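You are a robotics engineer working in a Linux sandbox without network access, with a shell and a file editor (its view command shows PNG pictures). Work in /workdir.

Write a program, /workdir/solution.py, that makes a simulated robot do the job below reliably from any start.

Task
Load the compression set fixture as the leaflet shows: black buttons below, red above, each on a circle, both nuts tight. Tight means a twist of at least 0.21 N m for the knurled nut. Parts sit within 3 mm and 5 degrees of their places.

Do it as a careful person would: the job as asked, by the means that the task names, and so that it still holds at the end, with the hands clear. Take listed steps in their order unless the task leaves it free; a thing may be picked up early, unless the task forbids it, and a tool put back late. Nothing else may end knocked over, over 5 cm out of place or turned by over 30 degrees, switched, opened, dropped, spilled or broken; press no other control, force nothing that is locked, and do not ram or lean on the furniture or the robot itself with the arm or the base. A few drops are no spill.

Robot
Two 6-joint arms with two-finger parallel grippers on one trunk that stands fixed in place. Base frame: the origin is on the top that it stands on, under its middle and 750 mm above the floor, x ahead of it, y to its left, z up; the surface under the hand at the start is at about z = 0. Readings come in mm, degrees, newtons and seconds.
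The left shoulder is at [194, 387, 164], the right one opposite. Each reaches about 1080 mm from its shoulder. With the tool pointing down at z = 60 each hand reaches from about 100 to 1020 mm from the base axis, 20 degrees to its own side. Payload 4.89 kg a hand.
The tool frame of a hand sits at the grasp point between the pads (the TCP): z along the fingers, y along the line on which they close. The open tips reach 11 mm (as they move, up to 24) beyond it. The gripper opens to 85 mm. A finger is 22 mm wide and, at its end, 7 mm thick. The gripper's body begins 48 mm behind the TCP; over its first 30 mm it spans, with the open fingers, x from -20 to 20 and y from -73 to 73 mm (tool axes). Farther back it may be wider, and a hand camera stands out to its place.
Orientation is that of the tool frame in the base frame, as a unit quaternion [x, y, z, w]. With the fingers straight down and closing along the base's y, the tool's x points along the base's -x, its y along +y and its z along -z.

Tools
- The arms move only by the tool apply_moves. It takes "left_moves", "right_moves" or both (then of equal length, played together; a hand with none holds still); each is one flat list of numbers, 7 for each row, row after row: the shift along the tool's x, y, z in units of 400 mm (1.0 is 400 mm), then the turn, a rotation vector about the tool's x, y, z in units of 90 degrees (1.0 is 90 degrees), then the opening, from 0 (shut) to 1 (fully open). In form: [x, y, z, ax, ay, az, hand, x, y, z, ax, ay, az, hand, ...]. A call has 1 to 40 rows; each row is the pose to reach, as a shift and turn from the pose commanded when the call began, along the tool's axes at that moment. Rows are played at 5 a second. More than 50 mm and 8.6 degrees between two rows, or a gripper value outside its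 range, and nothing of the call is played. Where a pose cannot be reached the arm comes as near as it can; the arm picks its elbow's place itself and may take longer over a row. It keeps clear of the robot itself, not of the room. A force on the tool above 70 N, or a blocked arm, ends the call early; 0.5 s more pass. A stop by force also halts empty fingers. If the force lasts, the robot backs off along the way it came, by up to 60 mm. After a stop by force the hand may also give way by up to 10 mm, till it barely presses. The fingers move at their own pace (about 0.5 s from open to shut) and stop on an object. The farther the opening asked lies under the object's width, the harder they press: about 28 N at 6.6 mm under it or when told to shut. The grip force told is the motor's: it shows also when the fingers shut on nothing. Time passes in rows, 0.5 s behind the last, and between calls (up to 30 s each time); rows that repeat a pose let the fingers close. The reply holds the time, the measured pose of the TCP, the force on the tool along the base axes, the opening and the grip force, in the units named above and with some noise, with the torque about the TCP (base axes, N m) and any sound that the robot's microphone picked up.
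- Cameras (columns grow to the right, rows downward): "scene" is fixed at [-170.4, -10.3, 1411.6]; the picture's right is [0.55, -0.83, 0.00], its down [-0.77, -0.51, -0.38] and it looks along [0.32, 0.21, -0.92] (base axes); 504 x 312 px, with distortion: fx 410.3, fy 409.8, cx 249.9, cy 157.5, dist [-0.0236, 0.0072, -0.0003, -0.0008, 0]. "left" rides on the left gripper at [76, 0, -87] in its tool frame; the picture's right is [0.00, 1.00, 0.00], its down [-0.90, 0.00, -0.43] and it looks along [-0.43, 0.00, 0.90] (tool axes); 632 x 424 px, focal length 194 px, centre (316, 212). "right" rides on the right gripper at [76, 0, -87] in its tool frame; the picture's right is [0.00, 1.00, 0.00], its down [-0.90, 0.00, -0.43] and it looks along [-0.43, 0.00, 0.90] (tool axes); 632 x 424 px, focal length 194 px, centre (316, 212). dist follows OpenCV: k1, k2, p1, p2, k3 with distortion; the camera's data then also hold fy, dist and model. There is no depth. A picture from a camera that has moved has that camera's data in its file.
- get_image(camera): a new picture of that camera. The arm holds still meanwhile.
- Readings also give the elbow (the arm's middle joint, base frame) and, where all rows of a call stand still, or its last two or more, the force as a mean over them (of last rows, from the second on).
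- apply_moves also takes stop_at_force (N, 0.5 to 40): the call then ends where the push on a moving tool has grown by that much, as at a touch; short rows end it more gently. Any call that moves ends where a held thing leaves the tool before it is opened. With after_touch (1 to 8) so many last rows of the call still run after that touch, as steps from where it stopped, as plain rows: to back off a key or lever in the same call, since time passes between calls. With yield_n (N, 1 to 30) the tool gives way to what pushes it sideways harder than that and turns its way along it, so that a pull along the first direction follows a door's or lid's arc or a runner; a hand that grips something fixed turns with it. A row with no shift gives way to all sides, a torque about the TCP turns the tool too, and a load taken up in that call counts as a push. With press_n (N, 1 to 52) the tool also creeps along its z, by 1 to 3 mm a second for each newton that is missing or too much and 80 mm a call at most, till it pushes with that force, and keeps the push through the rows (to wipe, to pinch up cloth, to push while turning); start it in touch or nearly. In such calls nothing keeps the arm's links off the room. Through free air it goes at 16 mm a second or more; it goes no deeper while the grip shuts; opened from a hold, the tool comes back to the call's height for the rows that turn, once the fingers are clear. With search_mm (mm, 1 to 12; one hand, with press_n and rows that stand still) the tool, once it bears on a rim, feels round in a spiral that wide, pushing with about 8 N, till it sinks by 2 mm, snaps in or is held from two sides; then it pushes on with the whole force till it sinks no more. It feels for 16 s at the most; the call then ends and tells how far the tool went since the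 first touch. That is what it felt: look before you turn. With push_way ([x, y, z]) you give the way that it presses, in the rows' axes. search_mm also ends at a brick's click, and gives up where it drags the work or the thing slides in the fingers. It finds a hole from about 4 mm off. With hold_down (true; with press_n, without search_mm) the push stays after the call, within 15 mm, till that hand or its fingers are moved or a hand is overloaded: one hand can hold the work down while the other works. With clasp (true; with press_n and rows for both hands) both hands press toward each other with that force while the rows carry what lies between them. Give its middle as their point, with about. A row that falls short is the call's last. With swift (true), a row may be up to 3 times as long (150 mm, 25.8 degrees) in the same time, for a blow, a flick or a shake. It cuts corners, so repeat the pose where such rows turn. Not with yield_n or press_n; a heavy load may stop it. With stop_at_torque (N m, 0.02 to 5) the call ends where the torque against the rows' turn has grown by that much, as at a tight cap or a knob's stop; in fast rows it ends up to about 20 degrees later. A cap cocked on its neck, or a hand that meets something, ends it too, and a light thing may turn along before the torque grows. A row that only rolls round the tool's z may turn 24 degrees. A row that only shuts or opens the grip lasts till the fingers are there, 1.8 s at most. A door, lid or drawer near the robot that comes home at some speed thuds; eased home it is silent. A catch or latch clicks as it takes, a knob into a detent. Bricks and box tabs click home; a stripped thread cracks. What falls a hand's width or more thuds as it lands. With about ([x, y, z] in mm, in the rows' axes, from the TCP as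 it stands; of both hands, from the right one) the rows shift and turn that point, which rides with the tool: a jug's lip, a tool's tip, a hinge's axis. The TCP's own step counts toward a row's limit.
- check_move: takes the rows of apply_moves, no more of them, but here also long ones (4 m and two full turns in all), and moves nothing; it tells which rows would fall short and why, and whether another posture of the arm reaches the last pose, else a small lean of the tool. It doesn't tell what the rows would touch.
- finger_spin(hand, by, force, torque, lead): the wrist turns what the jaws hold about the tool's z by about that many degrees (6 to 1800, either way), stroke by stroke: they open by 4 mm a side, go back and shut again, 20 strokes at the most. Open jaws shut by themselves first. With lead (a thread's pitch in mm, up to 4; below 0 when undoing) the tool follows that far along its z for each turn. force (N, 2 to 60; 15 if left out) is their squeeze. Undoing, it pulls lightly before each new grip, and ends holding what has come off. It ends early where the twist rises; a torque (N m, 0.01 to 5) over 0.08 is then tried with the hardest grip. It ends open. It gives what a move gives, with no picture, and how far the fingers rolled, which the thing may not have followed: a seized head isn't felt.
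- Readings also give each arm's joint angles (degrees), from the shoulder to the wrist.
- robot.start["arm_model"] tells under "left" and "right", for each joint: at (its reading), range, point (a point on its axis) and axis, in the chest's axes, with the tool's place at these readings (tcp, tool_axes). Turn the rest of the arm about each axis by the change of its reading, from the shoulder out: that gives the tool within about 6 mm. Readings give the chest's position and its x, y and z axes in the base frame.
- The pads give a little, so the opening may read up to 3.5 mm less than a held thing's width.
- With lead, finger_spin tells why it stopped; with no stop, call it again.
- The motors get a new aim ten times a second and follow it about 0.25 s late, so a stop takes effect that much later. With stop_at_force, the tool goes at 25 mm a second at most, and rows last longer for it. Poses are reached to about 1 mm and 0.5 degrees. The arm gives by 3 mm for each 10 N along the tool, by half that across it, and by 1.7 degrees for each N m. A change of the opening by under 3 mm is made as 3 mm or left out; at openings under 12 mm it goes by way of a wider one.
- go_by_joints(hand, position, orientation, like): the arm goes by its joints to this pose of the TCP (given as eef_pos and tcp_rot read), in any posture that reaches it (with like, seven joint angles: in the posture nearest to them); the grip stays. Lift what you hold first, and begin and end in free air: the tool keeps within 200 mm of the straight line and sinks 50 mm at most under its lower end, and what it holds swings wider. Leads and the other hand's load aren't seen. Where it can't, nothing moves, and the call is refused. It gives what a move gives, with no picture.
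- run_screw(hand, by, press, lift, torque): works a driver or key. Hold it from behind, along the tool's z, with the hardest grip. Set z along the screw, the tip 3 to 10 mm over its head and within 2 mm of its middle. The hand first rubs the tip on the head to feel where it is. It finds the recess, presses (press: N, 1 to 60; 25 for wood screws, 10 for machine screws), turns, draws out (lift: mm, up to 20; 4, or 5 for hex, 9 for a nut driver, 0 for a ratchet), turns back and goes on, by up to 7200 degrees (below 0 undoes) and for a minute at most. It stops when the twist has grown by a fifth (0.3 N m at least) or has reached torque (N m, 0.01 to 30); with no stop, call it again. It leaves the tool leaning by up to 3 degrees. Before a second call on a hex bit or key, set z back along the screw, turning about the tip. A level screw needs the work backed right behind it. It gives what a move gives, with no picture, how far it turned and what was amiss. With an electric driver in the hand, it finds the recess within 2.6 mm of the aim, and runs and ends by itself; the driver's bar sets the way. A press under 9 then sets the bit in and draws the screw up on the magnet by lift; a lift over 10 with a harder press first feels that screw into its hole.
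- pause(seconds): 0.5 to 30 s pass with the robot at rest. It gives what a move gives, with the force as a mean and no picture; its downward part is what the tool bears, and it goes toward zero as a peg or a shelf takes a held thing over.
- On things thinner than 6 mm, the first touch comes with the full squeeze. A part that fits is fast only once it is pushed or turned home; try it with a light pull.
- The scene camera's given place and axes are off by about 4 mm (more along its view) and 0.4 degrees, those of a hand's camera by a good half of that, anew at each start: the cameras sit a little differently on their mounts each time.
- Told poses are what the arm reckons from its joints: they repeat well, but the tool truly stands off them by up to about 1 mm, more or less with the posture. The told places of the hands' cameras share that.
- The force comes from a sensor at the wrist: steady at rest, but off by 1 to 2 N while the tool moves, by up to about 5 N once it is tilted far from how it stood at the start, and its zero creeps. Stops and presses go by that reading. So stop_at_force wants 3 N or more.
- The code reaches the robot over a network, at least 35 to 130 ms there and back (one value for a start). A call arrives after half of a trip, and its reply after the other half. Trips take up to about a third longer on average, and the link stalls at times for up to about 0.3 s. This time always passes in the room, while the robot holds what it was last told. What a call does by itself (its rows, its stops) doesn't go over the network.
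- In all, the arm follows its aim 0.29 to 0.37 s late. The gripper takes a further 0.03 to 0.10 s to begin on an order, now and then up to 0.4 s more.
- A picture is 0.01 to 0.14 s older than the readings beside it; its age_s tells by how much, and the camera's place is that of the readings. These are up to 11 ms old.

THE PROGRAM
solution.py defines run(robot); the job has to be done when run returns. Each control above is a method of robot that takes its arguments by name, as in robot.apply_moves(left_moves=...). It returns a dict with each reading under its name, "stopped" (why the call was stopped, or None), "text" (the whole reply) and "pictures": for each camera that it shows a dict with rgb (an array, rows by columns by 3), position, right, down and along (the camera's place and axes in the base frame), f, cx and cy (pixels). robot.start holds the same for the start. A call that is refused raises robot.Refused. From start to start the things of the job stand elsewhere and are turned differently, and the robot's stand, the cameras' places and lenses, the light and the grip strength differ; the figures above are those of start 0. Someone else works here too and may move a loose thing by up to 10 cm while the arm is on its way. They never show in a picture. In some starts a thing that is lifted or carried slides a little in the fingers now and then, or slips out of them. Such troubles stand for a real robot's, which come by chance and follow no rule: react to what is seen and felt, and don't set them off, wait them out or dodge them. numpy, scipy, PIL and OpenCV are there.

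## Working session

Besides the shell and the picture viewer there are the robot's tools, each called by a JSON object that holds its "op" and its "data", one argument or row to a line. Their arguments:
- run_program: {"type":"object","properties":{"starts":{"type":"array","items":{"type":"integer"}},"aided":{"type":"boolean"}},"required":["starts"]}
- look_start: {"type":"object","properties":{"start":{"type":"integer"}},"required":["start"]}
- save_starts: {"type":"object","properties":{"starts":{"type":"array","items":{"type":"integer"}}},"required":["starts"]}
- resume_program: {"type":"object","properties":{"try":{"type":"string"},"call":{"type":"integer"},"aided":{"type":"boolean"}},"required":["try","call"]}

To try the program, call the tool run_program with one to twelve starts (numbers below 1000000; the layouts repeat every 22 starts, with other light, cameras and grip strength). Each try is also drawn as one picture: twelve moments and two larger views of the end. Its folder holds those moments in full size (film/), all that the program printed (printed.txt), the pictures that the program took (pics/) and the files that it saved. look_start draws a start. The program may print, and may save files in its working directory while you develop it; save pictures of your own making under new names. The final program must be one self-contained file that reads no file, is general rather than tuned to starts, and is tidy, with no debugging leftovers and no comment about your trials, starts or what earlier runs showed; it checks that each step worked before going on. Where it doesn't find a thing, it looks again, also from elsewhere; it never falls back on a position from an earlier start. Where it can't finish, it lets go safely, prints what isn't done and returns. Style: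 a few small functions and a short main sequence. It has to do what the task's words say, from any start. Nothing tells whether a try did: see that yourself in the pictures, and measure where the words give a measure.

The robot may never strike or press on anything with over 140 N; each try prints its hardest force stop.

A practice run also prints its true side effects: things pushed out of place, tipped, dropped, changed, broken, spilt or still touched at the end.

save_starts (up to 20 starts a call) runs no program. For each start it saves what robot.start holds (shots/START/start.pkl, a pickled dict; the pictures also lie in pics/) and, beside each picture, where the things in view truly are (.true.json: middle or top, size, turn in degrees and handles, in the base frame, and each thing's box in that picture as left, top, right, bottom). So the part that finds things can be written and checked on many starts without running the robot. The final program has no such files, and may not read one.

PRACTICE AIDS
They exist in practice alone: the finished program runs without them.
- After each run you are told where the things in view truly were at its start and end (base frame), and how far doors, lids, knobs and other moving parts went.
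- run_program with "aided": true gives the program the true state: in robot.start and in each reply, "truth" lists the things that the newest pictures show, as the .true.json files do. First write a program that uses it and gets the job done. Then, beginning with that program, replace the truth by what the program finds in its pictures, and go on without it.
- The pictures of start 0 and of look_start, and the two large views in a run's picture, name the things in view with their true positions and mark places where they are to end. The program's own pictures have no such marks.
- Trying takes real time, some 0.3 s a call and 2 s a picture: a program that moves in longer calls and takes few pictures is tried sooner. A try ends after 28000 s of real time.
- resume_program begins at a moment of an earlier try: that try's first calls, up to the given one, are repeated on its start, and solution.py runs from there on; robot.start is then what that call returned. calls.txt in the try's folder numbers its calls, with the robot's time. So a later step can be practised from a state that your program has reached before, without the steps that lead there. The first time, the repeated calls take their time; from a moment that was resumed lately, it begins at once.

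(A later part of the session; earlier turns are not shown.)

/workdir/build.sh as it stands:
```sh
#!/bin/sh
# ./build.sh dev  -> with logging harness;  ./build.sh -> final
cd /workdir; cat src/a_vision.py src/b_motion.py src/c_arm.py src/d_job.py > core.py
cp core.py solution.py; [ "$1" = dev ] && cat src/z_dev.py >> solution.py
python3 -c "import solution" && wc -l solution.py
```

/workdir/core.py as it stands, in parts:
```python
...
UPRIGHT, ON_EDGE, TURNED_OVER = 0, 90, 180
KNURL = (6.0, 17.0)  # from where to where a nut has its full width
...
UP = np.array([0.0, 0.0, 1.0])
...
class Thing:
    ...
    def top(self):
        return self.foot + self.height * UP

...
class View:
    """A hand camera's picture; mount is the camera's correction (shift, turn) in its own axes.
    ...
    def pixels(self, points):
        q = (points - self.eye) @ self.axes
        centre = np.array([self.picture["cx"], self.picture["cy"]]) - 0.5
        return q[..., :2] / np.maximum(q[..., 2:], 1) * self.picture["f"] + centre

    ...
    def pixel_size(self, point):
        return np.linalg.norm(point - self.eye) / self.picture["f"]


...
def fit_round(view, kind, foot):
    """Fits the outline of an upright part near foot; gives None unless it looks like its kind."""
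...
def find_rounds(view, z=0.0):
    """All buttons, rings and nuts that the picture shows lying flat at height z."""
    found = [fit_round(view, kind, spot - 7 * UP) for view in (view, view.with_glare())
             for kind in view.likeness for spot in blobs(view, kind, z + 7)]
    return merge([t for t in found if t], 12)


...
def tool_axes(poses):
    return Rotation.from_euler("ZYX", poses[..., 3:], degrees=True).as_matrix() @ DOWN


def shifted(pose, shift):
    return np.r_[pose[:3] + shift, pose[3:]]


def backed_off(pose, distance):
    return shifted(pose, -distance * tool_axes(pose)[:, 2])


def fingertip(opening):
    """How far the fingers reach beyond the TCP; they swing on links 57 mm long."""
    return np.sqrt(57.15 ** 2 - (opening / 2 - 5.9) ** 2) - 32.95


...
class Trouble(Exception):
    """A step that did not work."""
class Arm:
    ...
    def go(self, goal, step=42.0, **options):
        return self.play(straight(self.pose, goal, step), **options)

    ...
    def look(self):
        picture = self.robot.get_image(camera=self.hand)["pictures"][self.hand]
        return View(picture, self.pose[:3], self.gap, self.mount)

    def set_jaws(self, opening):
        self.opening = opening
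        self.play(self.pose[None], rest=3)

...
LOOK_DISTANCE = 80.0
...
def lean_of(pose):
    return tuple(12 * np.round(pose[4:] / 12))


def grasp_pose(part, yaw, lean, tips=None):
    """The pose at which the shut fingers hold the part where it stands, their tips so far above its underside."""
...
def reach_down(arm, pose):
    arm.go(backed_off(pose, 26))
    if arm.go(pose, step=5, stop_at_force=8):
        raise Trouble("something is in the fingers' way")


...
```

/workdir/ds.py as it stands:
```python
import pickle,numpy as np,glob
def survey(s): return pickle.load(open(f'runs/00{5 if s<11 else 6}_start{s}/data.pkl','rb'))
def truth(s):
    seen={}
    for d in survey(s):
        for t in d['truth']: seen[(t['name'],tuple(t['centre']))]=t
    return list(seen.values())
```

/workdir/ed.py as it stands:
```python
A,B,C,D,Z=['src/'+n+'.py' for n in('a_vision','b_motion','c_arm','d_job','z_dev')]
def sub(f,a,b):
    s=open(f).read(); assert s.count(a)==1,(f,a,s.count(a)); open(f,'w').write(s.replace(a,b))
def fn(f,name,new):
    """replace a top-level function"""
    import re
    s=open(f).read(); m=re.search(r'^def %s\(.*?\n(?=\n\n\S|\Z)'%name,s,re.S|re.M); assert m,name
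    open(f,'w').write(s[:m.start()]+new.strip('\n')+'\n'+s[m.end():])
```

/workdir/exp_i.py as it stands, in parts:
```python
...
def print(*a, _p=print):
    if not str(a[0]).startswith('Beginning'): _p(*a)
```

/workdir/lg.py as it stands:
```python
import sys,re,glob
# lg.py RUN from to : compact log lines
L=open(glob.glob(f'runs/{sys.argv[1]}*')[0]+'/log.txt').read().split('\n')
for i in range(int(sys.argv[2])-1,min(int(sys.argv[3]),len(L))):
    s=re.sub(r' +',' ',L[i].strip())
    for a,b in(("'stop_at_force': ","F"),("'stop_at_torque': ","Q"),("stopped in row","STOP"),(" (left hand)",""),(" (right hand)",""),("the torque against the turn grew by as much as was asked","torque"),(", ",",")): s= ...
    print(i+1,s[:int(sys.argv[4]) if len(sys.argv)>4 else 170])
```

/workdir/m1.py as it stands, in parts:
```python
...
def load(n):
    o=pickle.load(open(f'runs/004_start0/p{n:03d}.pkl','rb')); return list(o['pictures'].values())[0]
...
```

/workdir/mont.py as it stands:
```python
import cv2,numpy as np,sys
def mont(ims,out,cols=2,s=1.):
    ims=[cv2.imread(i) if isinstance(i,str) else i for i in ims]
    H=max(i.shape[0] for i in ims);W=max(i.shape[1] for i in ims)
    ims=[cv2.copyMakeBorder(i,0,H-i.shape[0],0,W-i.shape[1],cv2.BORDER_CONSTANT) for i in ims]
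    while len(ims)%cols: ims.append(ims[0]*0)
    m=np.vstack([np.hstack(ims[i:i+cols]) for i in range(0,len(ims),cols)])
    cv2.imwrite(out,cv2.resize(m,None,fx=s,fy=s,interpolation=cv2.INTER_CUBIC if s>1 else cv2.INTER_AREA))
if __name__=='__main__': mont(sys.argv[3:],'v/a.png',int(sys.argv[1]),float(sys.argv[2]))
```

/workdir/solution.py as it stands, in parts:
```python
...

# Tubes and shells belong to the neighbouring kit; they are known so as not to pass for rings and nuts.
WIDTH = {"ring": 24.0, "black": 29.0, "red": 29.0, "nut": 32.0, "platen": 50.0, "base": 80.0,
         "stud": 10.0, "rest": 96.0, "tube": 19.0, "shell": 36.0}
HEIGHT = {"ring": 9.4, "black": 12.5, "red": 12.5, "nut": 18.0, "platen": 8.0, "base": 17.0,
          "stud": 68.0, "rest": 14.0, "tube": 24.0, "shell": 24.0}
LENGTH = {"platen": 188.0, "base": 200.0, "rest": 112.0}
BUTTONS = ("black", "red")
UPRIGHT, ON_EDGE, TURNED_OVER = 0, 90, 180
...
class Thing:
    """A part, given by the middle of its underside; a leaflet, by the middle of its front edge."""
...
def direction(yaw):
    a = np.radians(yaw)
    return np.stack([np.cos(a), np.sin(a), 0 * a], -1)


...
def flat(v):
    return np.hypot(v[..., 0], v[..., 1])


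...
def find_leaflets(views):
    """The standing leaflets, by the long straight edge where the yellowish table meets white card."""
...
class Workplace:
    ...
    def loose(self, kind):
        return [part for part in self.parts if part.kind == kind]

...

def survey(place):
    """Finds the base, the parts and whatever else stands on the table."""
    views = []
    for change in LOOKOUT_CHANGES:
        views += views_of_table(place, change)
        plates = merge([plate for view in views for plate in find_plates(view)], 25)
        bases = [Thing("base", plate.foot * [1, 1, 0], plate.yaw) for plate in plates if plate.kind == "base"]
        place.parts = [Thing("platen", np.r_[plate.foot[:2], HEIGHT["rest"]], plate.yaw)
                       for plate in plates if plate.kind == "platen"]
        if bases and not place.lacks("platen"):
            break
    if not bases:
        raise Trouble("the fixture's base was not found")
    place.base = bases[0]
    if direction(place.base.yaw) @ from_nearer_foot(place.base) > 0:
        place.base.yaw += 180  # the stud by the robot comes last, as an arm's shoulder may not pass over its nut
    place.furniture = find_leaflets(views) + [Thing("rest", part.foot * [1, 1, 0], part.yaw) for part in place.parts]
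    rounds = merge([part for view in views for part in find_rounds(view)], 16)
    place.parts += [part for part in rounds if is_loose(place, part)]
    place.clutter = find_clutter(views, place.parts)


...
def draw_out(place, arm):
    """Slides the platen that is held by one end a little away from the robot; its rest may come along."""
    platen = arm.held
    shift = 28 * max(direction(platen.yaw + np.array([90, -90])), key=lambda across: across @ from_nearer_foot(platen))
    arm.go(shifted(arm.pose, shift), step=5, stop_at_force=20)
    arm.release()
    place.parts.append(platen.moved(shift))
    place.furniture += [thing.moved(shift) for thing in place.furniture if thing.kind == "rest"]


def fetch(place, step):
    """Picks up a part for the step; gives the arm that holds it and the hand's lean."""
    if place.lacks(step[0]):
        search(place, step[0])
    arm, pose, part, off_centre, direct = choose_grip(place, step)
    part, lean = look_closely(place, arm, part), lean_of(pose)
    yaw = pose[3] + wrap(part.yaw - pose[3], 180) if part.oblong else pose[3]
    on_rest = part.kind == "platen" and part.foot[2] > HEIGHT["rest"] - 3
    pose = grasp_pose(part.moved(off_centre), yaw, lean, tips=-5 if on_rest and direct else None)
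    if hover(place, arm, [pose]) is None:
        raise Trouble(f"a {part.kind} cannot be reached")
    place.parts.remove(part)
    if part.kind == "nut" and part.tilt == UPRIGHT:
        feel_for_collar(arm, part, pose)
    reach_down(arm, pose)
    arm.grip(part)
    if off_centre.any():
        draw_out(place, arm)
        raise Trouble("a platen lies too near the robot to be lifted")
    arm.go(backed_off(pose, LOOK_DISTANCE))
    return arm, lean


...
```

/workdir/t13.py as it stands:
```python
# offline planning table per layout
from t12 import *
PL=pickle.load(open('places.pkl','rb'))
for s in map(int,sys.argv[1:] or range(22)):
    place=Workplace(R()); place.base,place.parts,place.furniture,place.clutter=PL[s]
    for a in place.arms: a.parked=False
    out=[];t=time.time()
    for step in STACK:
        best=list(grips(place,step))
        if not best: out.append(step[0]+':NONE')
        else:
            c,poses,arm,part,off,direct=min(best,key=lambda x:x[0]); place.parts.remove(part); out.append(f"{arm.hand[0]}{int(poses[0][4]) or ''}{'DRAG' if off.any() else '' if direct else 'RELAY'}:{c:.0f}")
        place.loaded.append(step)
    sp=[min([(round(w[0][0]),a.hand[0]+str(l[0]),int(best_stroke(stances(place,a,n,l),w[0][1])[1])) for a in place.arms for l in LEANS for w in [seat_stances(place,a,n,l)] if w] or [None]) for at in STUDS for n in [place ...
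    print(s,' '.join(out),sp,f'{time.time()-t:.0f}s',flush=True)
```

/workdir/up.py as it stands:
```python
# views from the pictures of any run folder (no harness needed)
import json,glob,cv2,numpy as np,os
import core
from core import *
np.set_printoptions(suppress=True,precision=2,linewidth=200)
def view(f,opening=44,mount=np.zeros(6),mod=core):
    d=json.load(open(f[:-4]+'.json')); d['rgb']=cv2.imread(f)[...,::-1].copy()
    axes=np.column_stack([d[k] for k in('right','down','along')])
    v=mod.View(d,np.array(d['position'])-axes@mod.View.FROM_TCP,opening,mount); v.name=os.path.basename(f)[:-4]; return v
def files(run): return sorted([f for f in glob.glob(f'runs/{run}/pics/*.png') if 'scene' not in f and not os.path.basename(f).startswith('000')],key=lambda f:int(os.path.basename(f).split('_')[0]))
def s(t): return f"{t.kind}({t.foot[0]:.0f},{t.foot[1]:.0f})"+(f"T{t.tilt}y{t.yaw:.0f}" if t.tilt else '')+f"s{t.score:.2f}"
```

View /workdir/v/a.png

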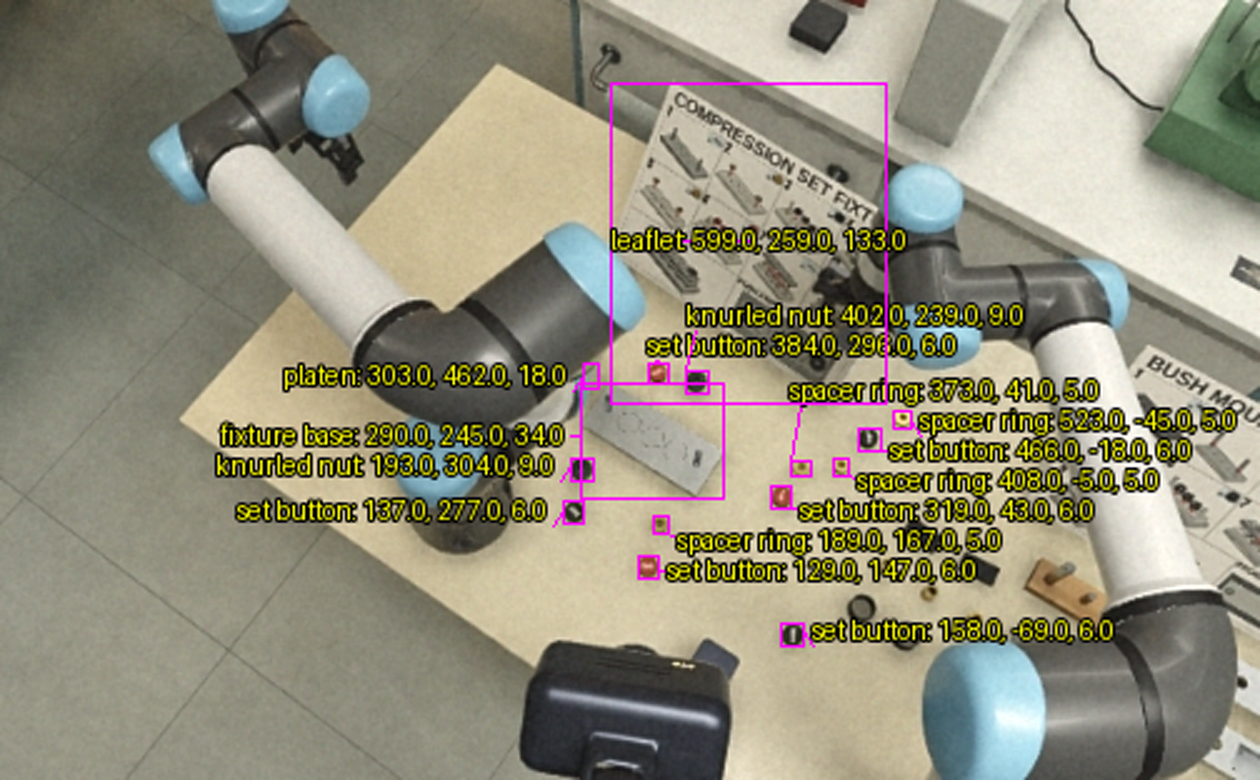

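```bash
cd /workdir; cat > e4.py <<'EOF'
from ed import *
sub(A,'''# Tubes and shells belong to the neighbouring kit; they are known so as not to pass for rings and nuts.
WIDTH = {"ring": 24.0, "black": 29.0, "red": 29.0, "nut": 32.0, "platen": 50.0, "base": 80.0,
         "stud": 10.0, "rest": 96.0, "tube": 19.0, "shell": 36.0}
HEIGHT = {"ring": 9.4, "black": 12.5, "red": 12.5, "nut": 18.0, "platen": 8.0, "base": 17.0,
          "stud": 68.0, "rest": 14.0, "tube": 24.0, "shell": 24.0}
LENGTH = {"platen": 188.0, "base": 200.0, "rest": 112.0}
''','''# Pins, tubes and shells belong to the neighbouring kit; the latter two must not pass for rings and nuts.
WIDTH = {"ring": 24.0, "black": 29.0, "red": 29.0, "nut": 32.0, "platen": 50.0, "base": 80.0,
         "stud": 10.0, "rail": 96.0, "tube": 19.0, "shell": 36.0, "pins": 340.0}
HEIGHT = {"ring": 9.4, "black": 12.5, "red": 12.5, "nut": 18.0, "platen": 8.0, "base": 17.0,
          "stud": 68.0, "rail": 14.0, "tube": 24.0, "shell": 24.0, "pins": 105.0}
LENGTH = {"platen": 188.0, "base": 200.0, "rail": 14.0, "pins": 100.0}
''')
sub(D,'''def survey(place):
''','''def find_furniture(place, views):
    """The leaflets, the tall pins before the neighbouring kit's leaflet, and the H-shaped rest under the platens."""
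    leaflets = sorted(find_leaflets(views), key=lambda leaflet: flat(leaflet.foot - place.base.foot))
    pins = [Thing("pins", leaflet.foot - 90 * direction(leaflet.yaw), leaflet.yaw) for leaflet in leaflets[1:]]
    rails = [Thing("rail", (platen.foot + along * direction(platen.yaw)) * [1, 1, 0], platen.yaw)
             for platen in place.loose("platen") for along in (-50, 50)]
    crossbar = [Thing("rail", np.mean([rail.foot for rail in rails], 0), rail.yaw + 90) for rail in rails[:1]]
    return leaflets + pins + rails + crossbar


def survey(place):
''')
sub(D,'''find_leaflets(views) + [Thing("rest", part.foot * [1, 1, 0], part.yaw) for part in place.parts]''','find_furniture(place, views)')
sub(D,'np.r_[plate.foot[:2], HEIGHT["rest"]]','np.r_[plate.foot[:2], HEIGHT["rail"]]')
sub(D,'if thing.kind == "rest"]','if thing.kind == "rail"]')
sub(D,'part.foot[2] > HEIGHT["rest"] - 3','part.foot[2] > HEIGHT["rail"] - 3')
EOF
cp places.pkl places_old.pkl; python3 t13.py > plan_old.txt & 
cd /workdir; sleep 3; python3 e4.py; grep -n '"rest"' src/*.py; grep -n "feel_for_collar\|does not take" runs/049_start34/log.txt runs/048_start237/log.txt | grep -v "<" | sed 's/  */ /g' | cut -c1-170; wait; ./build.sh; cp final_v2.py solution.py; python3 t12.py
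```

```text
runs/049_start34/log.txt:942: > feel_for_collar right nut[125.64 227.74 0. ]y0.0 [125.64 227.74 24.97 75. 0. 0. ]
runs/049_start34/log.txt:1030: > feel_for_collar right nut[269.37 10. 0. ]y0.0 [269.37 10. 24.97 60. 0. 0. ]
runs/049_start34/log.txt:1086: > feel_for_collar right nut[270.36 15.42 0. ]y0.0 [270.36 15.42 24.97 60. 0. 0. ]
runs/049_start34/log.txt:1117: > feel_for_collar right nut[251.31 45.71 0. ]y0.0 [251.78 47.45 26.74 75. 12. 0. ]
runs/049_start34/log.txt:1229: !! TROUBLE a nut does not take its thread
runs/049_start34/log.txt:1256: > feel_for_collar right nut[264.59 147.24 0. ]y0.0 [266.15 148.14 26.74 30. 12. 0. ]
runs/048_start237/log.txt:910: > feel_for_collar left nut[435.21 366.84 0. ]y0.0 [435.21 366.84 24.97 30. 0. 0. ]
runs/048_start237/log.txt:937: > feel_for_collar left nut[433.74 361.96 0. ]y0.0 [433.74 361.96 24.97 30. 0. 0. ]
runs/048_start237/log.txt:990: > feel_for_collar right nut[199.63 442.67 0. ]y0.0 [201.37 442.2 26.74 165. -12. 0. ]
runs/048_start237/log.txt:1021: > feel_for_collar right nut[239.25 442.64 0. ]y0.0 [240.81 441.74 26.74 150. -12. 0. ]
runs/048_start237/log.txt:1130: !! TROUBLE a nut does not take its thread
runs/048_start237/log.txt:1162: > feel_for_collar left nut[419.49 331.07 0. ]y0.0 [419.49 331.07 24.97 45. 0. 0. ]
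runs/048_start237/log.txt:1221: > feel_for_collar left nut[420. 329.26 0. ]y0.0 [421.74 328.8 26.74 -15. 12. 0. ]
1508 solution.py
0 6.6s {'ring': 4, 'black': 3, 'red': 3, 'nut': 2, 'platen': 2} maxerr 133.6 platen z [np.float64(14.0), np.float64(14.0)] base yaw 90
1 6.3s {'ring': 4, 'black': 3, 'red': 3, 'nut': 2, 'platen': 2} maxerr 135.4 platen z [np.float64(14.0), np.float64(14.0)] base yaw 109
2 5.8s {'ring': 4, 'black': 3, 'red': 3, 'nut': 2, 'platen': 2} maxerr 133.4 platen z [np.float64(14.0), np.float64(14.0)] base yaw 90
3 5.8s {'ring': 4, 'black': 3, 'red': 3, 'nut': 2, 'platen': 2} maxerr 131.1 platen z [np.float64(14.0), np.float64(14.0)] base yaw 90
4 5.4s {'ring': 5, 'black': 3, 'red': 3, 'nut': 2, 'platen': 2} maxerr 139.3 platen z [np.float64(14.0), np.float64(14.0)] base yaw 90
5 5.4s {'ring': 4, 'black': 3, 'red': 3, 'nut': 2, 'platen': 2} maxerr 130.4 platen z [np.float64(14.0), np.float64(14.0)] base yaw 89
6 5.4s {'ring': 4, 'black': 3, 'red': 3, 'nut': 2, 'platen': 2} maxerr 133.8 platen z [np.float64(14.0), np.float64(14.0)] base yaw 145
7 5.7s {'ring': 4, 'black': 3, 'red': 3, 'nut': 2, 'platen': 2} maxerr 131.5 platen z [np.float64(14.0), np.float64(14.0)] base yaw -155
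8 5.8s {'ring': 4, 'black': 3, 'red': 3, 'nut': 2, 'platen': 2} maxerr 140.9 platen z [np.float64(14.0), np.float64(14.0)] base yaw -167
9 5.8s {'ring': 4, 'black': 3, 'red': 3, 'nut': 2, 'platen': 2} maxerr 136.8 platen z [np.float64(14.0), np.float64(14.0)] base yaw 93
10 6.7s {'ring': 4, 'black': 3, 'red': 3, 'nut': 2, 'platen': 2} maxerr 132.2 platen z [np.float64(14.0), np.float64(14.0)] base yaw 90
11 7.0s {'ring': 5, 'black': 3, 'red': 3, 'nut': 2, 'platen': 2} maxerr 134.6 platen z [np.float64(14.0), np.float64(14.0)] base yaw 191
12 6.9s {'ring': 4, 'black': 3, 'red': 3, 'nut': 2, 'platen': 2} maxerr 134.5 platen z [np.float64(14.0), np.float64(14.0)] base yaw 88
13 6.4s {'ring': 4, 'black': 3, 'red': 3, 'nut': 2, 'platen': 2} maxerr 137.0 platen z [np.float64(14.0), np.float64(14.0)] base yaw 105
14 6.5s {'ring': 4, 'black': 3, 'red': 3, 'nut': 2, 'platen': 2} maxerr 134.9 platen z [np.float64(14.0), np.float64(14.0)] base yaw 90
15 6.3s {'ring': 4, 'black': 3, 'red': 3, 'nut': 2, 'platen': 2} maxerr 134.9 platen z [np.float64(14.0), np.float64(14.0)] base yaw 96
16 6.2s {'ring': 5, 'black': 3, 'red': 3, 'nut': 2, 'platen': 2} maxerr 138.5 platen z [np.float64(14.0), np.float64(14.0)] base yaw 90
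17 6.3s {'ring': 4, 'black': 3, 'red': 3, 'nut': 2, 'platen': 2} maxerr 138.3 platen z [np.float64(14.0), np.float64(14.0)] base yaw 84
18 5.9s {'ring': 4, 'black': 3, 'red': 3, 'nut': 2, 'platen': 2} maxerr 134.8 platen z [np.float64(14.0), np.float64(14.0)] base yaw 90
19 5.9s {'ring': 4, 'black': 3, 'red': 3, 'nut': 2, 'platen': 2} maxerr 138.9 platen z [np.float64(14.0), np.float64(14.0)] base yaw 90
20 6.1s {'ring': 4, 'black': 3, 'red': 3, 'nut': 2, 'platen': 2} maxerr 137.9 platen z [np.float64(14.0), np.float64(14.0)] base yaw 90
21 5.9s {'ring': 4, 'black': 3, 'red': 3, 'nut': 3, 'platen': 2} maxerr 266.0 platen z [np.float64(14.0), np.float64(14.0)] base yaw 90
```

```bash
cd /workdir; python3 t13.py > plan_new.txt & cd /workdir; python3 - <<'EOF'
import pickle,numpy as np,core
from core import *
from ds import truth
from up import s as S
for name in('places_old.pkl','places.pkl'):
  PL=pickle.load(open(name,'rb')); print(name)
  for s in range(22):
    T=[t for t in truth(s) if t['name'] in('set button','spacer ring','knurled nut')]
    ph=[S(p) for p in PL[s][1] if p.kind in('ring','black','red','nut') and min(flat(p.foot-t['centre']) for t in T)>8]
    if ph: print(s,ph,[S(p) for p in PL[s][1] if p.kind in('tube','shell')],'real ring scores',[round(p.score,2) for p in PL[s][1] if p.kind=='ring'])
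EOF
python3 lg.py 049_start34 1117 1130 170; python3 lg.py 048_start237 1021 1030 170; wait; diff <(sed 's/ [0-9]*s$//' plan_old.txt) <(sed 's/ [0-9]*s$//' plan_new.txt)
```

```text
places_old.pkl
1 ['nut(404,394)s1.48', 'ring(456,407)s0.67'] ['shell(241,-96)s0.88', 'shell(241,-164)s0.83', 'shell(241,-29)s0.85', 'tube(310,-164)s0.34', 'tube(310,-96)s0.43', 'tube(311,-27)s0.24'] real ring scores [np.float64(0.94), np.float64(0.94), np.float64(0.67), np.float64(0.68)]
4 ['ring(316,-117)s0.07'] ['shell(235,-168)s1.01', 'shell(238,-100)s0.88', 'shell(235,-35)s1.13', 'tube(307,-168)s0.52', 'tube(306,-34)s0.65', 'tube(307,-99)s0.68'] real ring scores [np.float64(1.21), np.float64(0.9), np.float64(0.71), np.float64(1.28), np.float64(0.07)]
21 ['nut(870,134)s0.06'] ['shell(242,-129)s0.89', 'shell(241,-196)s0.67', 'shell(241,-263)s0.46', 'tube(311,-129)s0.44', 'tube(311,-196)s0.44', 'tube(311,-264)s0.39'] real ring scores [np.float64(0.93), np.float64(1.04), np.float64(0.83), np.float64(0.69)]
places.pkl
1 ['nut(404,394)s1.48'] ['tube(311,-165)s3.84', 'tube(310,-96)s4.08', 'tube(311,-28)s3.75', 'shell(241,-96)s0.88', 'shell(241,-164)s0.83', 'shell(241,-29)s0.85'] real ring scores [np.float64(1.95), np.float64(2.08), np.float64(1.42), np.float64(1.57)]
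4 ['ring(316,-117)s0.07'] ['tube(307,-168)s3.28', 'tube(307,-100)s4.17', 'tube(306,-34)s4.59', 'shell(235,-168)s1.01', 'shell(238,-100)s0.88', 'shell(235,-35)s1.13'] real ring scores [np.float64(2.38), np.float64(2.48), np.float64(1.79), np.float64(1.06), np.float64(0.07)]
11 ['ring(314,534)s0.12'] ['tube(309,-96)s4.11', 'tube(309,-164)s2.96', 'tube(309,-29)s4.00', 'shell(240,-96)s0.93', 'shell(240,-164)s0.88', 'shell(240,-27)s0.85'] real ring scores [np.float64(2.67), np.float64(2.62), np.float64(2.44), np.float64(0.63), np.float64(0.12)]
16 ['ring(361,434)s0.10'] ['tube(306,-200)s3.42', 'tube(307,-132)s2.84', 'tube(306,-267)s3.27', 'shell(237,-132)s1.11', 'shell(237,-200)s0.84', 'shell(237,-267)s0.73'] real ring scores [np.float64(3.56), np.float64(2.42), np.float64(2.52), np.float64(0.72), np.float64(0.1)]
21 ['nut(870,134)s0.06'] ['tube(310,-196)s2.97', 'tube(311,-129)s3.00', 'tube(310,-264)s2.68', 'shell(242,-129)s0.89', 'shell(241,-196)s0.67', 'shell(241,-263)s0.46'] real ring scores [np.float64(2.46), np.float64(2.43), np.float64(2.23), np.float64(1.5)]
1117 > feel_for_collar right nut[251.31 45.71 0. ]y0.0 [251.78 47.45 26.74 75. 12. 0. ]
1118 #695 t1086 r4 [253.4,52.6,63.6] [75.1 12. -0. ] F [1.5,-0.5,1.2] T [0.07,0.18,-0.02] w 43.1 0.1
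1119 #696 t1088 r8 {F8} [251.3,47.5,38.9] [75.1 12. -0. ] F [0.9,-0.1,0.4] T [0.02,0.11,-0.02] w 43.1 0.1
1120 #697 t1090 r4 [252.6,48.4,43.0] [75. 12. -0.5] F [0.8,0.4,4.8] T [-0.03,0.2,-0.05] w 16.5 2.3 STOP 4: the held thing left the tool
1121 #698 t1093 r4 [252.6,48.4,43.2] [75. 11.9 -0.4] F [1.4,0.1,0.2] T [-0.03,0.17,-0.04] w 43.1 0.1
1122 < feel_for_collar None
1123 #699 t1094 r3 [253.6,52.1,51.3] [75.1 11.8 0.1] F [1.1,-0.4,0.1] T [0.04,0.13,-0.05] w 43.1 0.0
1124 #700 t1096 r8 {F8} [251.8,47.2,26.3] [74.9 12.3 -0.1] F [1.1,-0.4,1.2] T [0.08,0.09,-0.03] w 43.1 0.0
1125 #701 t1098 r4 [251.7,47.2,26.3] [74.9 12.3 -0.1] F [1.2,-0.3,0.5] T [0.06,0.14,-0.04] w 31.1 21.5
1126 #702 t1100 r4 [256.1,63.1,105.2] [75.1 11.9 0.2] F [1.8,-0.2,-0.6] T [0.02,0.25,-0.07] w 31.1 21.3
1127 < fetch (right,(12.00,0.00))
1128 > deliver (nut,76.00,66.00) right (12.00,0.00)
1129 > hover right list19 14.00
1130 #704 t1104 r15 [136.1,158.1,170.3] [147.8 12.2 -0.3] F [0.8,-0.1,-0.2] T [0.06,0.13,-0.01] w 31.1 20.8
1021 > feel_for_collar right nut[239.25 442.64 0. ]y0.0 [240.81 441.74 26.74 150. -12. 0. ]
1022 #628 t1044 r4 [245.6,438.9,64.1] [150. -11.9 0.1] F [0.1,0.0,-0.2] T [0.0,-0.02,-0.02] w 43.2 0.0
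1023 #629 t1046 r8 {F8} [241.1,441.5,38.6] [150.2 -11.9 0.1] F [-0.4,0.0,-0.2] T [0.01,-0.09,-0.03] w 43.2 0.1
1024 #630 t1049 r4 [241.7,441.9,41.7] [150. -12.2 -0.1] F [2.1,-1.9,6.7] T [0.02,0.01,-0.04] w 16.0 0.6
1025 #631 t1051 r4 [241.8,441.8,41.9] [150. -12.2 0.1] F [0.0,0.1,-0.3] T [-0.01,-0.03,-0.03] w 42.9 0.1
1026 < feel_for_collar None
1027 #632 t1052 r3 [244.8,439.0,48.1] [150. -12.2 0.1] F [0.0,0.2,-0.9] T [-0.02,-0.03,-0.03] w 42.9 0.2
1028 #633 t1055 r7 {F8} [240.1,441.5,27.5] [150.1 -11.7 0.1] F [-0.1,-0.1,-0.3] T [0.03,-0.04,-0.03] w 42.9 0.1
1029 #634 t1056 r4 [241.0,442.1,27.5] [150.1 -11.7 0.1] F [-0.4,0.0,0.1] T [0.04,-0.06,-0.02] w 32.0 29.2
1030 #635 t1058 r4 [254.7,433.0,105.1] [150.1 -11.7 0.1] F [-0.2,-0.2,-1.2] T [0.02,-0.04,-0.05] w 32.0 29.7
5c5
< 4 r:1 r:1 r:0 r:1 r-12:13 l12:6 r:1 r:2 r:1 r:2 l12:6 l:5 l:5 r:6 [(5, 'l0', 150), (6, 'r0', 150)]
---
> 4 r:1 r:1 r:1 r:1 r-12:13 l12:6 r:1 r:2 r:1 r:2 l12:6 l:5 l:5 r:6 [(5, 'l0', 150), (6, 'r0', 150)]
18,20c18,20
< 17 r:1 l:2 r:0 r:0 r:1 l:2 r:1 ring:NONE r:0 r:0 r:0 l:2 l:5 r-12:16 [(5, 'l0', 150), (6, 'l0', 135)]
< 18 r:1 r:4 r:0 r:0 r:0 l:3 r-12:11 ring:NONE r:0 r:0 r:1 l:5 r:5 r:8 [(5, 'l0', 150), (6, 'r0', 150)]
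< 19 r:1 r:1 r:0 r:0 r-12:11 l:4 l:1 r-12:16 r:0 r:0 r:0 l:4 l:5 r:6 [(5, 'l0', 150), (6, 'r0', 150)]
---
> 17 r:1 l:2 r:0 r:0 r:1 l:2 r:1 l:2 r:0 r:0 r:0 l:2 l:5 r-12:16 [(5, 'l0', 150), (6, 'l0', 135)]
> 18 r:1 r:1 r:0 r:0 r:0 l:3 r:3 r-12:11 r:0 r:0 r:1 l:5 r:5 r:8 [(5, 'l0', 150), (6, 'r0', 150)]
> 19 r:1 r:1 r:0 r:0 r-12:11 l:4 l:1 r-12:14 r:0 r:0 r:0 l:4 l:5 r:6 [(5, 'l0', 150), (6, 'r0', 150)]
22c22
< 21 l:0 r:1 r:0 r:1 r:4 l:1 r:1 r:1 r:0 r:0 r:0 l:1 r:5 r:14 [(5, 'l0', 150), (5, 'r0', 150)]
---
> 21 l:0 r:1 r:0 r:1 r:4 l:1 l:1 r:1 r:0 r:0 r:0 l:1 r:5 r:14 [(5, 'l0', 150), (5, 'r0', 150)]
```

```bash
cd /workdir; python3 - <<'EOF'
import pickle,numpy as np,core,cv2
from core import *
from ds import survey as sv
from up import s as S
from mont import mont
ims=[]
for s,c in((11,(314,534)),(16,(361,434)),(4,(316,-117))):
    c=np.r_[c,0.]
    for d in sv(s):
        v=View(d['pic'],np.array(d['pos'],float),85,np.zeros(6))
        f=[t for t in find_rounds(v) if flat(t.foot-c)<10]
        if f:
            print(s,[S(t) for t in f],v.pixel_size(c)); u,w=v.pixels(c); h=int(60/v.pixel_size(c))
            ims.append(cv2.resize(cv2.getRectSubPix(d['pic']['rgb'][...,::-1].astype(np.uint8).copy(),(2*h,2*h),(float(u),float(w))),(300,300),interpolation=cv2.INTER_CUBIC))
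mont(ims,'v/a.png',4)
EOF
```

```text
11 ['ring(314,534)s0.12'] 2.029060960220522
16 ['ring(361,434)s0.10'] 1.8063238615161252
4 ['ring(316,-117)s0.07'] 2.6222533893899347
```

View /workdir/v/a.png

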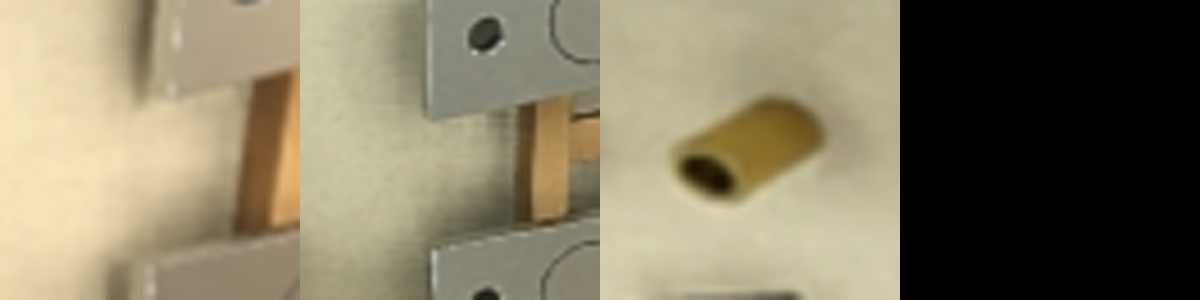

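```bash
cd /workdir; cat > e5.py <<'EOF'
from ed import *
fn(D,'feel_for_collar','''
def feel_for_collar(arm, nut, pose):
    """Notes whether the nut that the pose would grip is turned over, by the width of its top."""
    opening, pitch = arm.opening, lean_of(pose)[0]
    towards_corner = np.sign(pitch) * max(8 - abs(pitch) / 4, 0) * direction(pose[3])
    reach_down(arm, shifted(pose, 11.5 * UP - towards_corner))
    arm.set_jaws(WIDTH["nut"] / 2)
    width = arm.gap
    arm.set_jaws(opening)
    if width < WIDTH["nut"] / 2 + 2:
        raise Trouble("the fingers missed the top of a nut")
    if width < WIDTH["nut"] - 4:
        arm.go(backed_off(pose, LOOK_DISTANCE))
        knurl_drop = sum(KNURL) - HEIGHT["nut"]
        nut.foot[:2] = (fit_round(arm.look(), "nut", nut.foot - knurl_drop * UP) or nut).foot[:2]
        nut.tilt = TURNED_OVER
''')
EOF
python3 e5.py; ./build.sh; cp final_v2.py solution.py; python3 - <<'EOF'
from core import *
np.set_printoptions(suppress=True,precision=1)
nut=Thing('nut',np.zeros(3))
for p in(-36,-24,-12,0,12,24,36,48):
    pose=grasp_pose(nut,0,(p,0)); pitch=lean_of(pose)[0]
    t=shifted(pose,11.5*UP-np.sign(pitch)*max(8-abs(pitch)/4,0)*direction(pose[3])); ax=tool_axes(t)
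    print(p,[t[:3]+ax@[x,0,fingertip(21)] for x in(-11,11)])
EOF
cat t40.py; cat xh.sh exp_h.py exp_head2.py
```

```text
1511 solution.py
-36 [array([15.7,  0. , 25.5]), array([-2.1,  0. , 12.6])]
-24 [array([18. ,  0. , 21.5]), array([-2.1,  0. , 12.5])]
-12 [array([18.9,  0. , 17. ]), array([-2.6,  0. , 12.5])]
0 [array([11. ,  0. , 12.5]), array([-11. ,   0. ,  12.5])]
12 [array([ 2.6,  0. , 12.5]), array([-18.9,   0. ,  17. ])]
24 [array([ 2.1,  0. , 12.5]), array([-18. ,   0. ,  21.5])]
36 [array([ 2.1,  0. , 12.6]), array([-15.7,   0. ,  25.5])]
48 [array([ 1.6,  0. , 12.6]), array([-13.1,   0. ,  29. ])]
# per nip visit: readings, true turn of both nuts, largest button drift so far
import sys,re,glob,numpy as np
def snap(l):
    t=l.split(']')[1].split()
    b=[tuple(map(float,x.split(','))) for x in t if ',' in x]; n=[float(x.split('@')[1]) for x in t if '@' in x]
    return np.array(b),np.array(n)
for d in sorted(sum([glob.glob(f'runs/{r}*') for r in sys.argv[1:]],[])):
    try: L=open(d+'/log.txt').read().split('\n')
    except: continue
    first=None; out=[]; pl=[]; cur=None
    for i,l in enumerate(L):
        s=l.strip()
        if s.startswith('< feel_platen'): pl.append(s.split()[-1])
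        if s.startswith('> nip_up'): cur=[]; rest=None
        m=re.search(r' [lr](\d+) .*T \[(.*?)\] w (\S+)',s)
        if cur is not None and m:
            tz=float(m[2].split(',')[2])
            if m[1]=='1': cur.append(tz-rest)
            elif not cur: rest=tz
        if s.startswith('SNAP'):
            b,n=snap(s)
            if cur is None: first=(b,n); last=n
            elif first is not None and len(n)==2==len(last):
                dr=np.abs(b-first[0]).max() if b.shape==first[0].shape else -1
                t=((last-n+180)%360-180).astype(int); last=n
                out.append(f"{max(cur[1:] or [0])*100:.0f}/{len(cur)-1}({t[0]},{t[1]})d{dr:.0f}"); cur=None
                first=first; keep=first
            if out: cur=None; first=keep
    print(d[5:].replace('_start','/'),f"L{int(d.split('start')[1])%22}",*pl,'|',*out)
#!/bin/sh
cd /workdir; (cat core.py exp_head2.py exp_h.py; echo "SCHEME, ORDER = $1, $2"; cat src/z_dev.py) > solution.py; python3 -c "import solution"

MOUNT = {'left': [0.65, 2.65, -2.85, -0.09, -0.18, -0.1], 'right': [-1.34, -1.3, -0.47, -0.01, 0.16, 0.1]}
def old_nips(place, nuts):
    twist = others_twist = 0
    for _ in range(20):
        previous, twist = twist, persist(place, nip_up, nuts[0])
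        if min(previous, twist) > TIGHT: return previous, twist
        if twist > min(others_twist - 0.1, TIGHT): nuts, others_twist = nuts[::-1], twist
def run(robot):
    place = rebuild(robot, (150, 72, 87.8)); place.arms[1].parked = True
    _snap(place)
    nuts = [place.seat(step) for step in STACK[:-3:-1]]
    for nut in nuts: nut.foot[2] = 58.1
    place.arms[0].parked = False
    print(SCHEME(place, nuts[::ORDER])); snap(place, 'end')
    stand_back(place)


MOUNT = {'left': [-2.161, -1.211, -0.275, 0.185, -0.246, -0.054], 'right': [-0.568, 1.098, -2.859, 0.129, 0.035, 0.059]}
def rebuild(robot, base, side=True):
    place = Workplace(robot); place.loaded = list(STACK); place.furniture = []
    for arm in place.arms:
        arm.parked = np.abs(arm.pose[:3] - PARK[arm.hand][:3]).max() < 10; arm.mount = np.array(MOUNT[arm.hand]); arm.opening = min(arm.gap, 85)
    place.base = Thing("base", np.r_[base[:2], 0.0], base[2])
    inspect(place, place.working_arm(), [])
    if side:
        for view in views_from(place, place.other(place.working_arm()), np.c_[place.base.foot - 75 * direction(place.base.yaw + np.array([90,65,115,-90,-65,-115])) + 85 * UP, place.base.yaw + np.array([90,65,115,-90,-65,-115])], -48):
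            if sum('button' in t['name'] and flat(np.array(t['centre']) - place.base.foot) < 70 for t in robot.truth) == 6: break
    for arm in place.arms: park(place, arm)
    snap(place, 'start')
    return place


def snap(place, label=''):
    T = place.arms[0].robot.truth; b = [x for x in T if x['name'] == 'fixture base']
    if not b: return print(label, 'base unseen')
    c = np.array(b[0]['centre']); R = turn(b[0]['yaw'] * UP).T; o = []
    for x in T:
        q = R @ (np.array(x['centre']) - c); k = x['name'].split()[-1][0]
        if k in 'bn' and x is not b[0] and abs(q[0]) < 100 and abs(q[1]) < 40: o.append((k, x['centre'][2] > 33, round(q[0]), f"{q[0]:.0f},{q[1]:.0f}" if k == 'b' else f"n{x['centre'][2]:.0f}@{x['yaw']:.0f}"))
    print(f"t{place.arms[0].robot.t:.0f}", ' '.join(x[3] for x in sorted(o)), label)
```

```bash
cd /workdir; sed -i 's/shifted(pose, 11.5 \* UP - towards_corner)/shifted(pose, 12 * UP - towards_corner)/' src/d_job.py; ./build.sh; cp final_v2.py solution.py; python3 t40.py 035 036 037 038 041 045 046
```

```text
1511 solution.py
035/44 L0 57.49 57.87 | 4/8(32,0)d1 12/8(0,31)d1 34/9(31,-1)d1 25/11(0,30)d1
035/46 L2 57.88 58.02 | 6/8(31,0)d1 18/8(0,32)d1 33/4(12,0)d1 33/1(0,4)d1
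035/48 L4 57.32 57.32 | 14/8(30,0)d1 30/11(0,42)d1 33/2(4,0)d1
035/89 L1 57.48 57.70 | 11/8(32,0)d0 4/8(0,28)d1 25/11(46,121)d1 10/8(0,31)d1 25/11(43,1)d1 6/8(1,30)d1 33/5(20,0)d1 5/8(0,31)d1 35/5(4,0)d1 16/8(0,24)d1 35/5(21,0)d1 16/8(0,30)d2 41/3(0,0)d2 34/1(0,1)d1
036/49 L5 57.24 57.60 | 29/10(40,0)d0 20/8(0,31)d1 38/2(1,0)d1 29/3(0,11)d1
036/53 L9 57.40 57.23 | 56/3(1,0)d1 45/4(0,0)d1
036/54 L10 57.92 57.92 | 3/8(32,0)d0 4/8(0,32)d1 6/8(32,0)d1 5/8(0,32)d1 31/10(39,-1)d1 7/8(0,32)d1 31/8(0,8)d2 31/10(0,0)d2
036/57 L13 57.35 57.57 | 6/8(0,31)d1 2/8(31,0)d1 10/8(0,32)d1 18/8(31,-1)d1 32/8(-1,14)d1 29/2(5,0)d1
036/58 L14 57.16 57.40 | 32/1(0,0)d0 24/11(0,44)d0
037/59 L15 57.03 57.44 | 43/5(0,0)d1 20/8(21,0)d1 30/6(15,0)d1 43/5(0,0)d1
037/60 L16 57.65 57.53 | 2/8(32,0)d0 11/8(0,32)d0 1/8(33,0)d0 35/6(23,-1)d1 30/1(0,1)d1
037/62 L18 56.63 56.50 | 12/8(32,0)d0 38/3(0,9)d0 30/7(25,0)d1
037/64 L20 57.63 57.67 | 39/7(28,0)d0 37/5(0,18)d0
037/65 L21 57.10 57.39 | 39/6(11,5)d1 8/8(-18,29)d1 31/9(-6,19)d2 34/8(3,-2)d2
038/111 L1 57.40 57.50 | 5/8(34,-1)d0 4/8(0,37)d1 5/8(33,0)d1 6/8(0,33)d1 4/8(31,0)d1 0/8(0,31)d1 6/8(32,0)d1 6/8(0,31)d1 7/8(29,0)d1 5/8(0,31)d1 7/8(31,0)d1 2/8(0,29)d1 10/8(30,0)d2 2/8(0,29)d2 10/8(30,1)d2 6/8(0,31)d2 15/8(29,0)d2 3/8(0,29)d2 2/8(0,30)d2 4/8(0,31)d2
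038/34 L12 57.11 57.36 | 40/6(0,0)d1 34/2(0,0)d1
038/69 L3 57.19 57.39 | 4/8(30,0)d1 6/8(0,32)d1 4/8(31,0)d1 16/8(0,32)d2 37/5(14,0)d1 18/8(0,32)d1 46/1(0,0)d1 31/4(15,0)d1
038/73 L7 57.13 57.47 | 6/8(32,0)d0 16/8(0,33)d1 43/8(31,-1)d1 33/8(0,33)d1
038/85 L19 57.49 57.52 | 3/8(31,0)d1 2/8(1,30)d1 2/8(31,0)d1 5/8(0,28)d1 28/11(31,0)d1 30/3(0,8)d1
041/111 L1 57.38 57.73 | 9/8(32,0)d0 7/8(0,30)d0 25/5(21,0)d0 36/7(0,24)d0
041/69 L3 57.25 57.27 | 10/8(33,0)d1 29/9(0,35)d1 30/1(4,0)d1
041/91 L3 57.04 57.11 | 5/8(33,0)d1 4/8(0,31)d1 6/8(32,0)d1 26/11(0,34)d1 37/7(24,-1)d1
041/95 L7 57.38 57.54 | 4/8(33,0)d1 15/8(0,31)d1 30/10(39,0)d1 29/9(0,35)d1
045/232 L12 57.43 57.75 | 44/2(0,0)d0 39/9(35,0)d1
045/254 L12 57.35 57.56 | 9/8(1,32)d1 7/8(32,-1)d1 16/8(-4,15)d2 7/8(24,-21)d3 33/6(-1,11)d4 29/10(35,-3)d5
046/254 L12 | 9/8(0,32)d1 12/8(1,30)d1 20/3(5,-2)d1 10/8(30,-14)d2 11/8(29,-14)d3 25/8(17,-2)d4 33/5(0,2)d4 37/2(4,-1)d4
```

```bash
cd /workdir; grep -n "run_down\|nip_up\|SNAP\|> feel\|< feel\|turn_nut" runs/045_start254/log.txt | sed 's/  */ /g' | cut -c1-170 | head -90
```

```text
557: > feel_for_collar left nut[308.71 373.33 0. ]y0.0 [310.28 372.42 26.74 -30. 12. 0. ]
562: < feel_for_collar None
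601: > feel_for_collar left nut[126.42 227.59 0. ]y0.0 [126.42 225.78 26.74 -90. 12. 0. ]
606: < feel_for_collar None
636:> run_down nut[152.95 147.28 66. ]y88.0 0.16
642: > feel_platen left nut[152.91 147.65 66. ]y88.0 [152.91 147.65 92.47 12.97 0. 0. ]
646: > feel left [152.19 97.42 82.49 12.97 2. 2. ]
652: < feel 57.35
656: < feel_platen 57.35
657: > feel left [153.91 147.03 100.49 12.97 2. 2. ]
663: < feel 83.09
664: > turn_nut left nut[152.91 147.65 65.74]y88.0 [152.91 147.65 94.22 12.97 0. 0. ] 1377.26 150
678: < turn_nut None
679: > feel left [153.91 147.03 100.49 12.97 2. 2. ]
685: < feel 77.63
686: > turn_nut left nut[152.91 147.65 60.28]y88.0 [152.91 147.65 88.75 12.97 0. 0. ] 393.32 150
693: < turn_nut None
694: > feel left [153.91 147.03 100.49 12.97 2. 2. ]
700: < feel 76.11
701: > turn_nut left nut[152.91 147.65 58.76]y88.0 [152.91 147.65 87.23 12.97 0. 0. ] 119.76 150
706: < turn_nut None
707: > feel left [153.91 147.03 100.49 12.97 2. 2. ]
713: < feel 75.61
714: > turn_nut left nut[152.91 147.65 58.26]y88.0 [152.91 147.65 86.73 12.97 0. 0. ] 29.30 150
719: < turn_nut None
720: > feel left [153.91 147.03 100.49 12.97 2. 2. ]
726: < feel 75.49
729:< run_down None
730:SNAP t837 [150. 72.] -41,-0 0,0 39,-1 -41,-0 -1,-0 39,0 n75@-32 n67@-3
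731:> run_down nut[147.56 -4.62 66. ]y88.0 0.10
737: > feel_platen left nut[147.17 -4.16 66. ]y88.0 [147.17 -4.16 92.47 12.97 0. 0. ]
741: > feel left [150.18 44.28 82.49 12.97 2. 2. ]
747: < feel 57.56
751: < feel_platen 57.56
752: > feel left [148.17 -4.79 100.49 12.97 2. 2. ]
758: < feel 84.12
759: > turn_nut left nut[147.17 -4.16 66.56]y88.0 [147.17 -4.16 95.03 12.97 0. 0. ] 1534.53 150
774: < turn_nut None
775: > feel left [148.17 -4.79 100.49 12.97 2. 2. ]
781: < feel 77.97
782: > turn_nut left nut[147.17 -4.16 60.41]y88.0 [147.17 -4.16 88.88 12.97 0. 0. ] 427.80 150
789: < turn_nut None
790: > feel left [148.17 -4.79 100.49 12.97 2. 2. ]
796: < feel 76.40
797: > turn_nut left nut[147.17 -4.16 58.84]y88.0 [147.17 -4.16 87.31 12.97 0. 0. ] 144.31 150
802: < turn_nut None
803: > feel left [148.17 -4.79 100.49 12.97 2. 2. ]
809: < feel 75.68
812:< run_down None
813:SNAP t1030 [150. 72.] -40,-0 0,0 39,-1 -41,-0 0,0 39,0 n67@109 n67@-3
814:> nip_up nut[152.91 147.65 58.14]y88.0
833:< nip_up 0.09
834:SNAP t1050 [150. 72.] -40,-0 -0,1 39,-1 -41,1 -0,1 39,1 n67@108 n67@-35
835:> nip_up nut[147.17 -4.16 58.12]y88.0
854:< nip_up 0.07
855:SNAP t1068 [150. 72.] -40,-0 -0,1 39,-1 -40,1 -0,1 39,1 n67@76 n67@-34
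856:> nip_up nut[153.01 147.6 58.14]y88.0
875:< nip_up 0.16
876:SNAP t1089 [150. 72.] -40,-2 -0,1 39,0 -40,1 -0,1 39,1 n67@80 n66@-49
877:> nip_up nut[146.54 -4. 58.12]y88.0
896:< nip_up 0.07
897:SNAP t1109 [150. 72.] -40,-3 -0,2 39,0 -40,1 0,0 39,0 n67@56 n67@-28
898:> nip_up nut[152.92 147.8 58.14]y88.0
915:< nip_up 0.33
916:SNAP t1128 [150. 72.] -40,-4 -0,2 39,0 -40,1 0,0 39,0 n67@57 n66@-39
917:> nip_up nut[146.51 -3.67 58.12]y88.0
938:< nip_up 0.29
939:SNAP t1149 [149. 72.] -40,-5 -0,2 39,-1 -40,-1 0,-1 39,-1 n66@22 n67@-36
984:SNAP t1190 [149. 72.] -40,-5 -0,2 39,-1 -40,-1 0,-1 39,-1 n66@22 n67@-36
```

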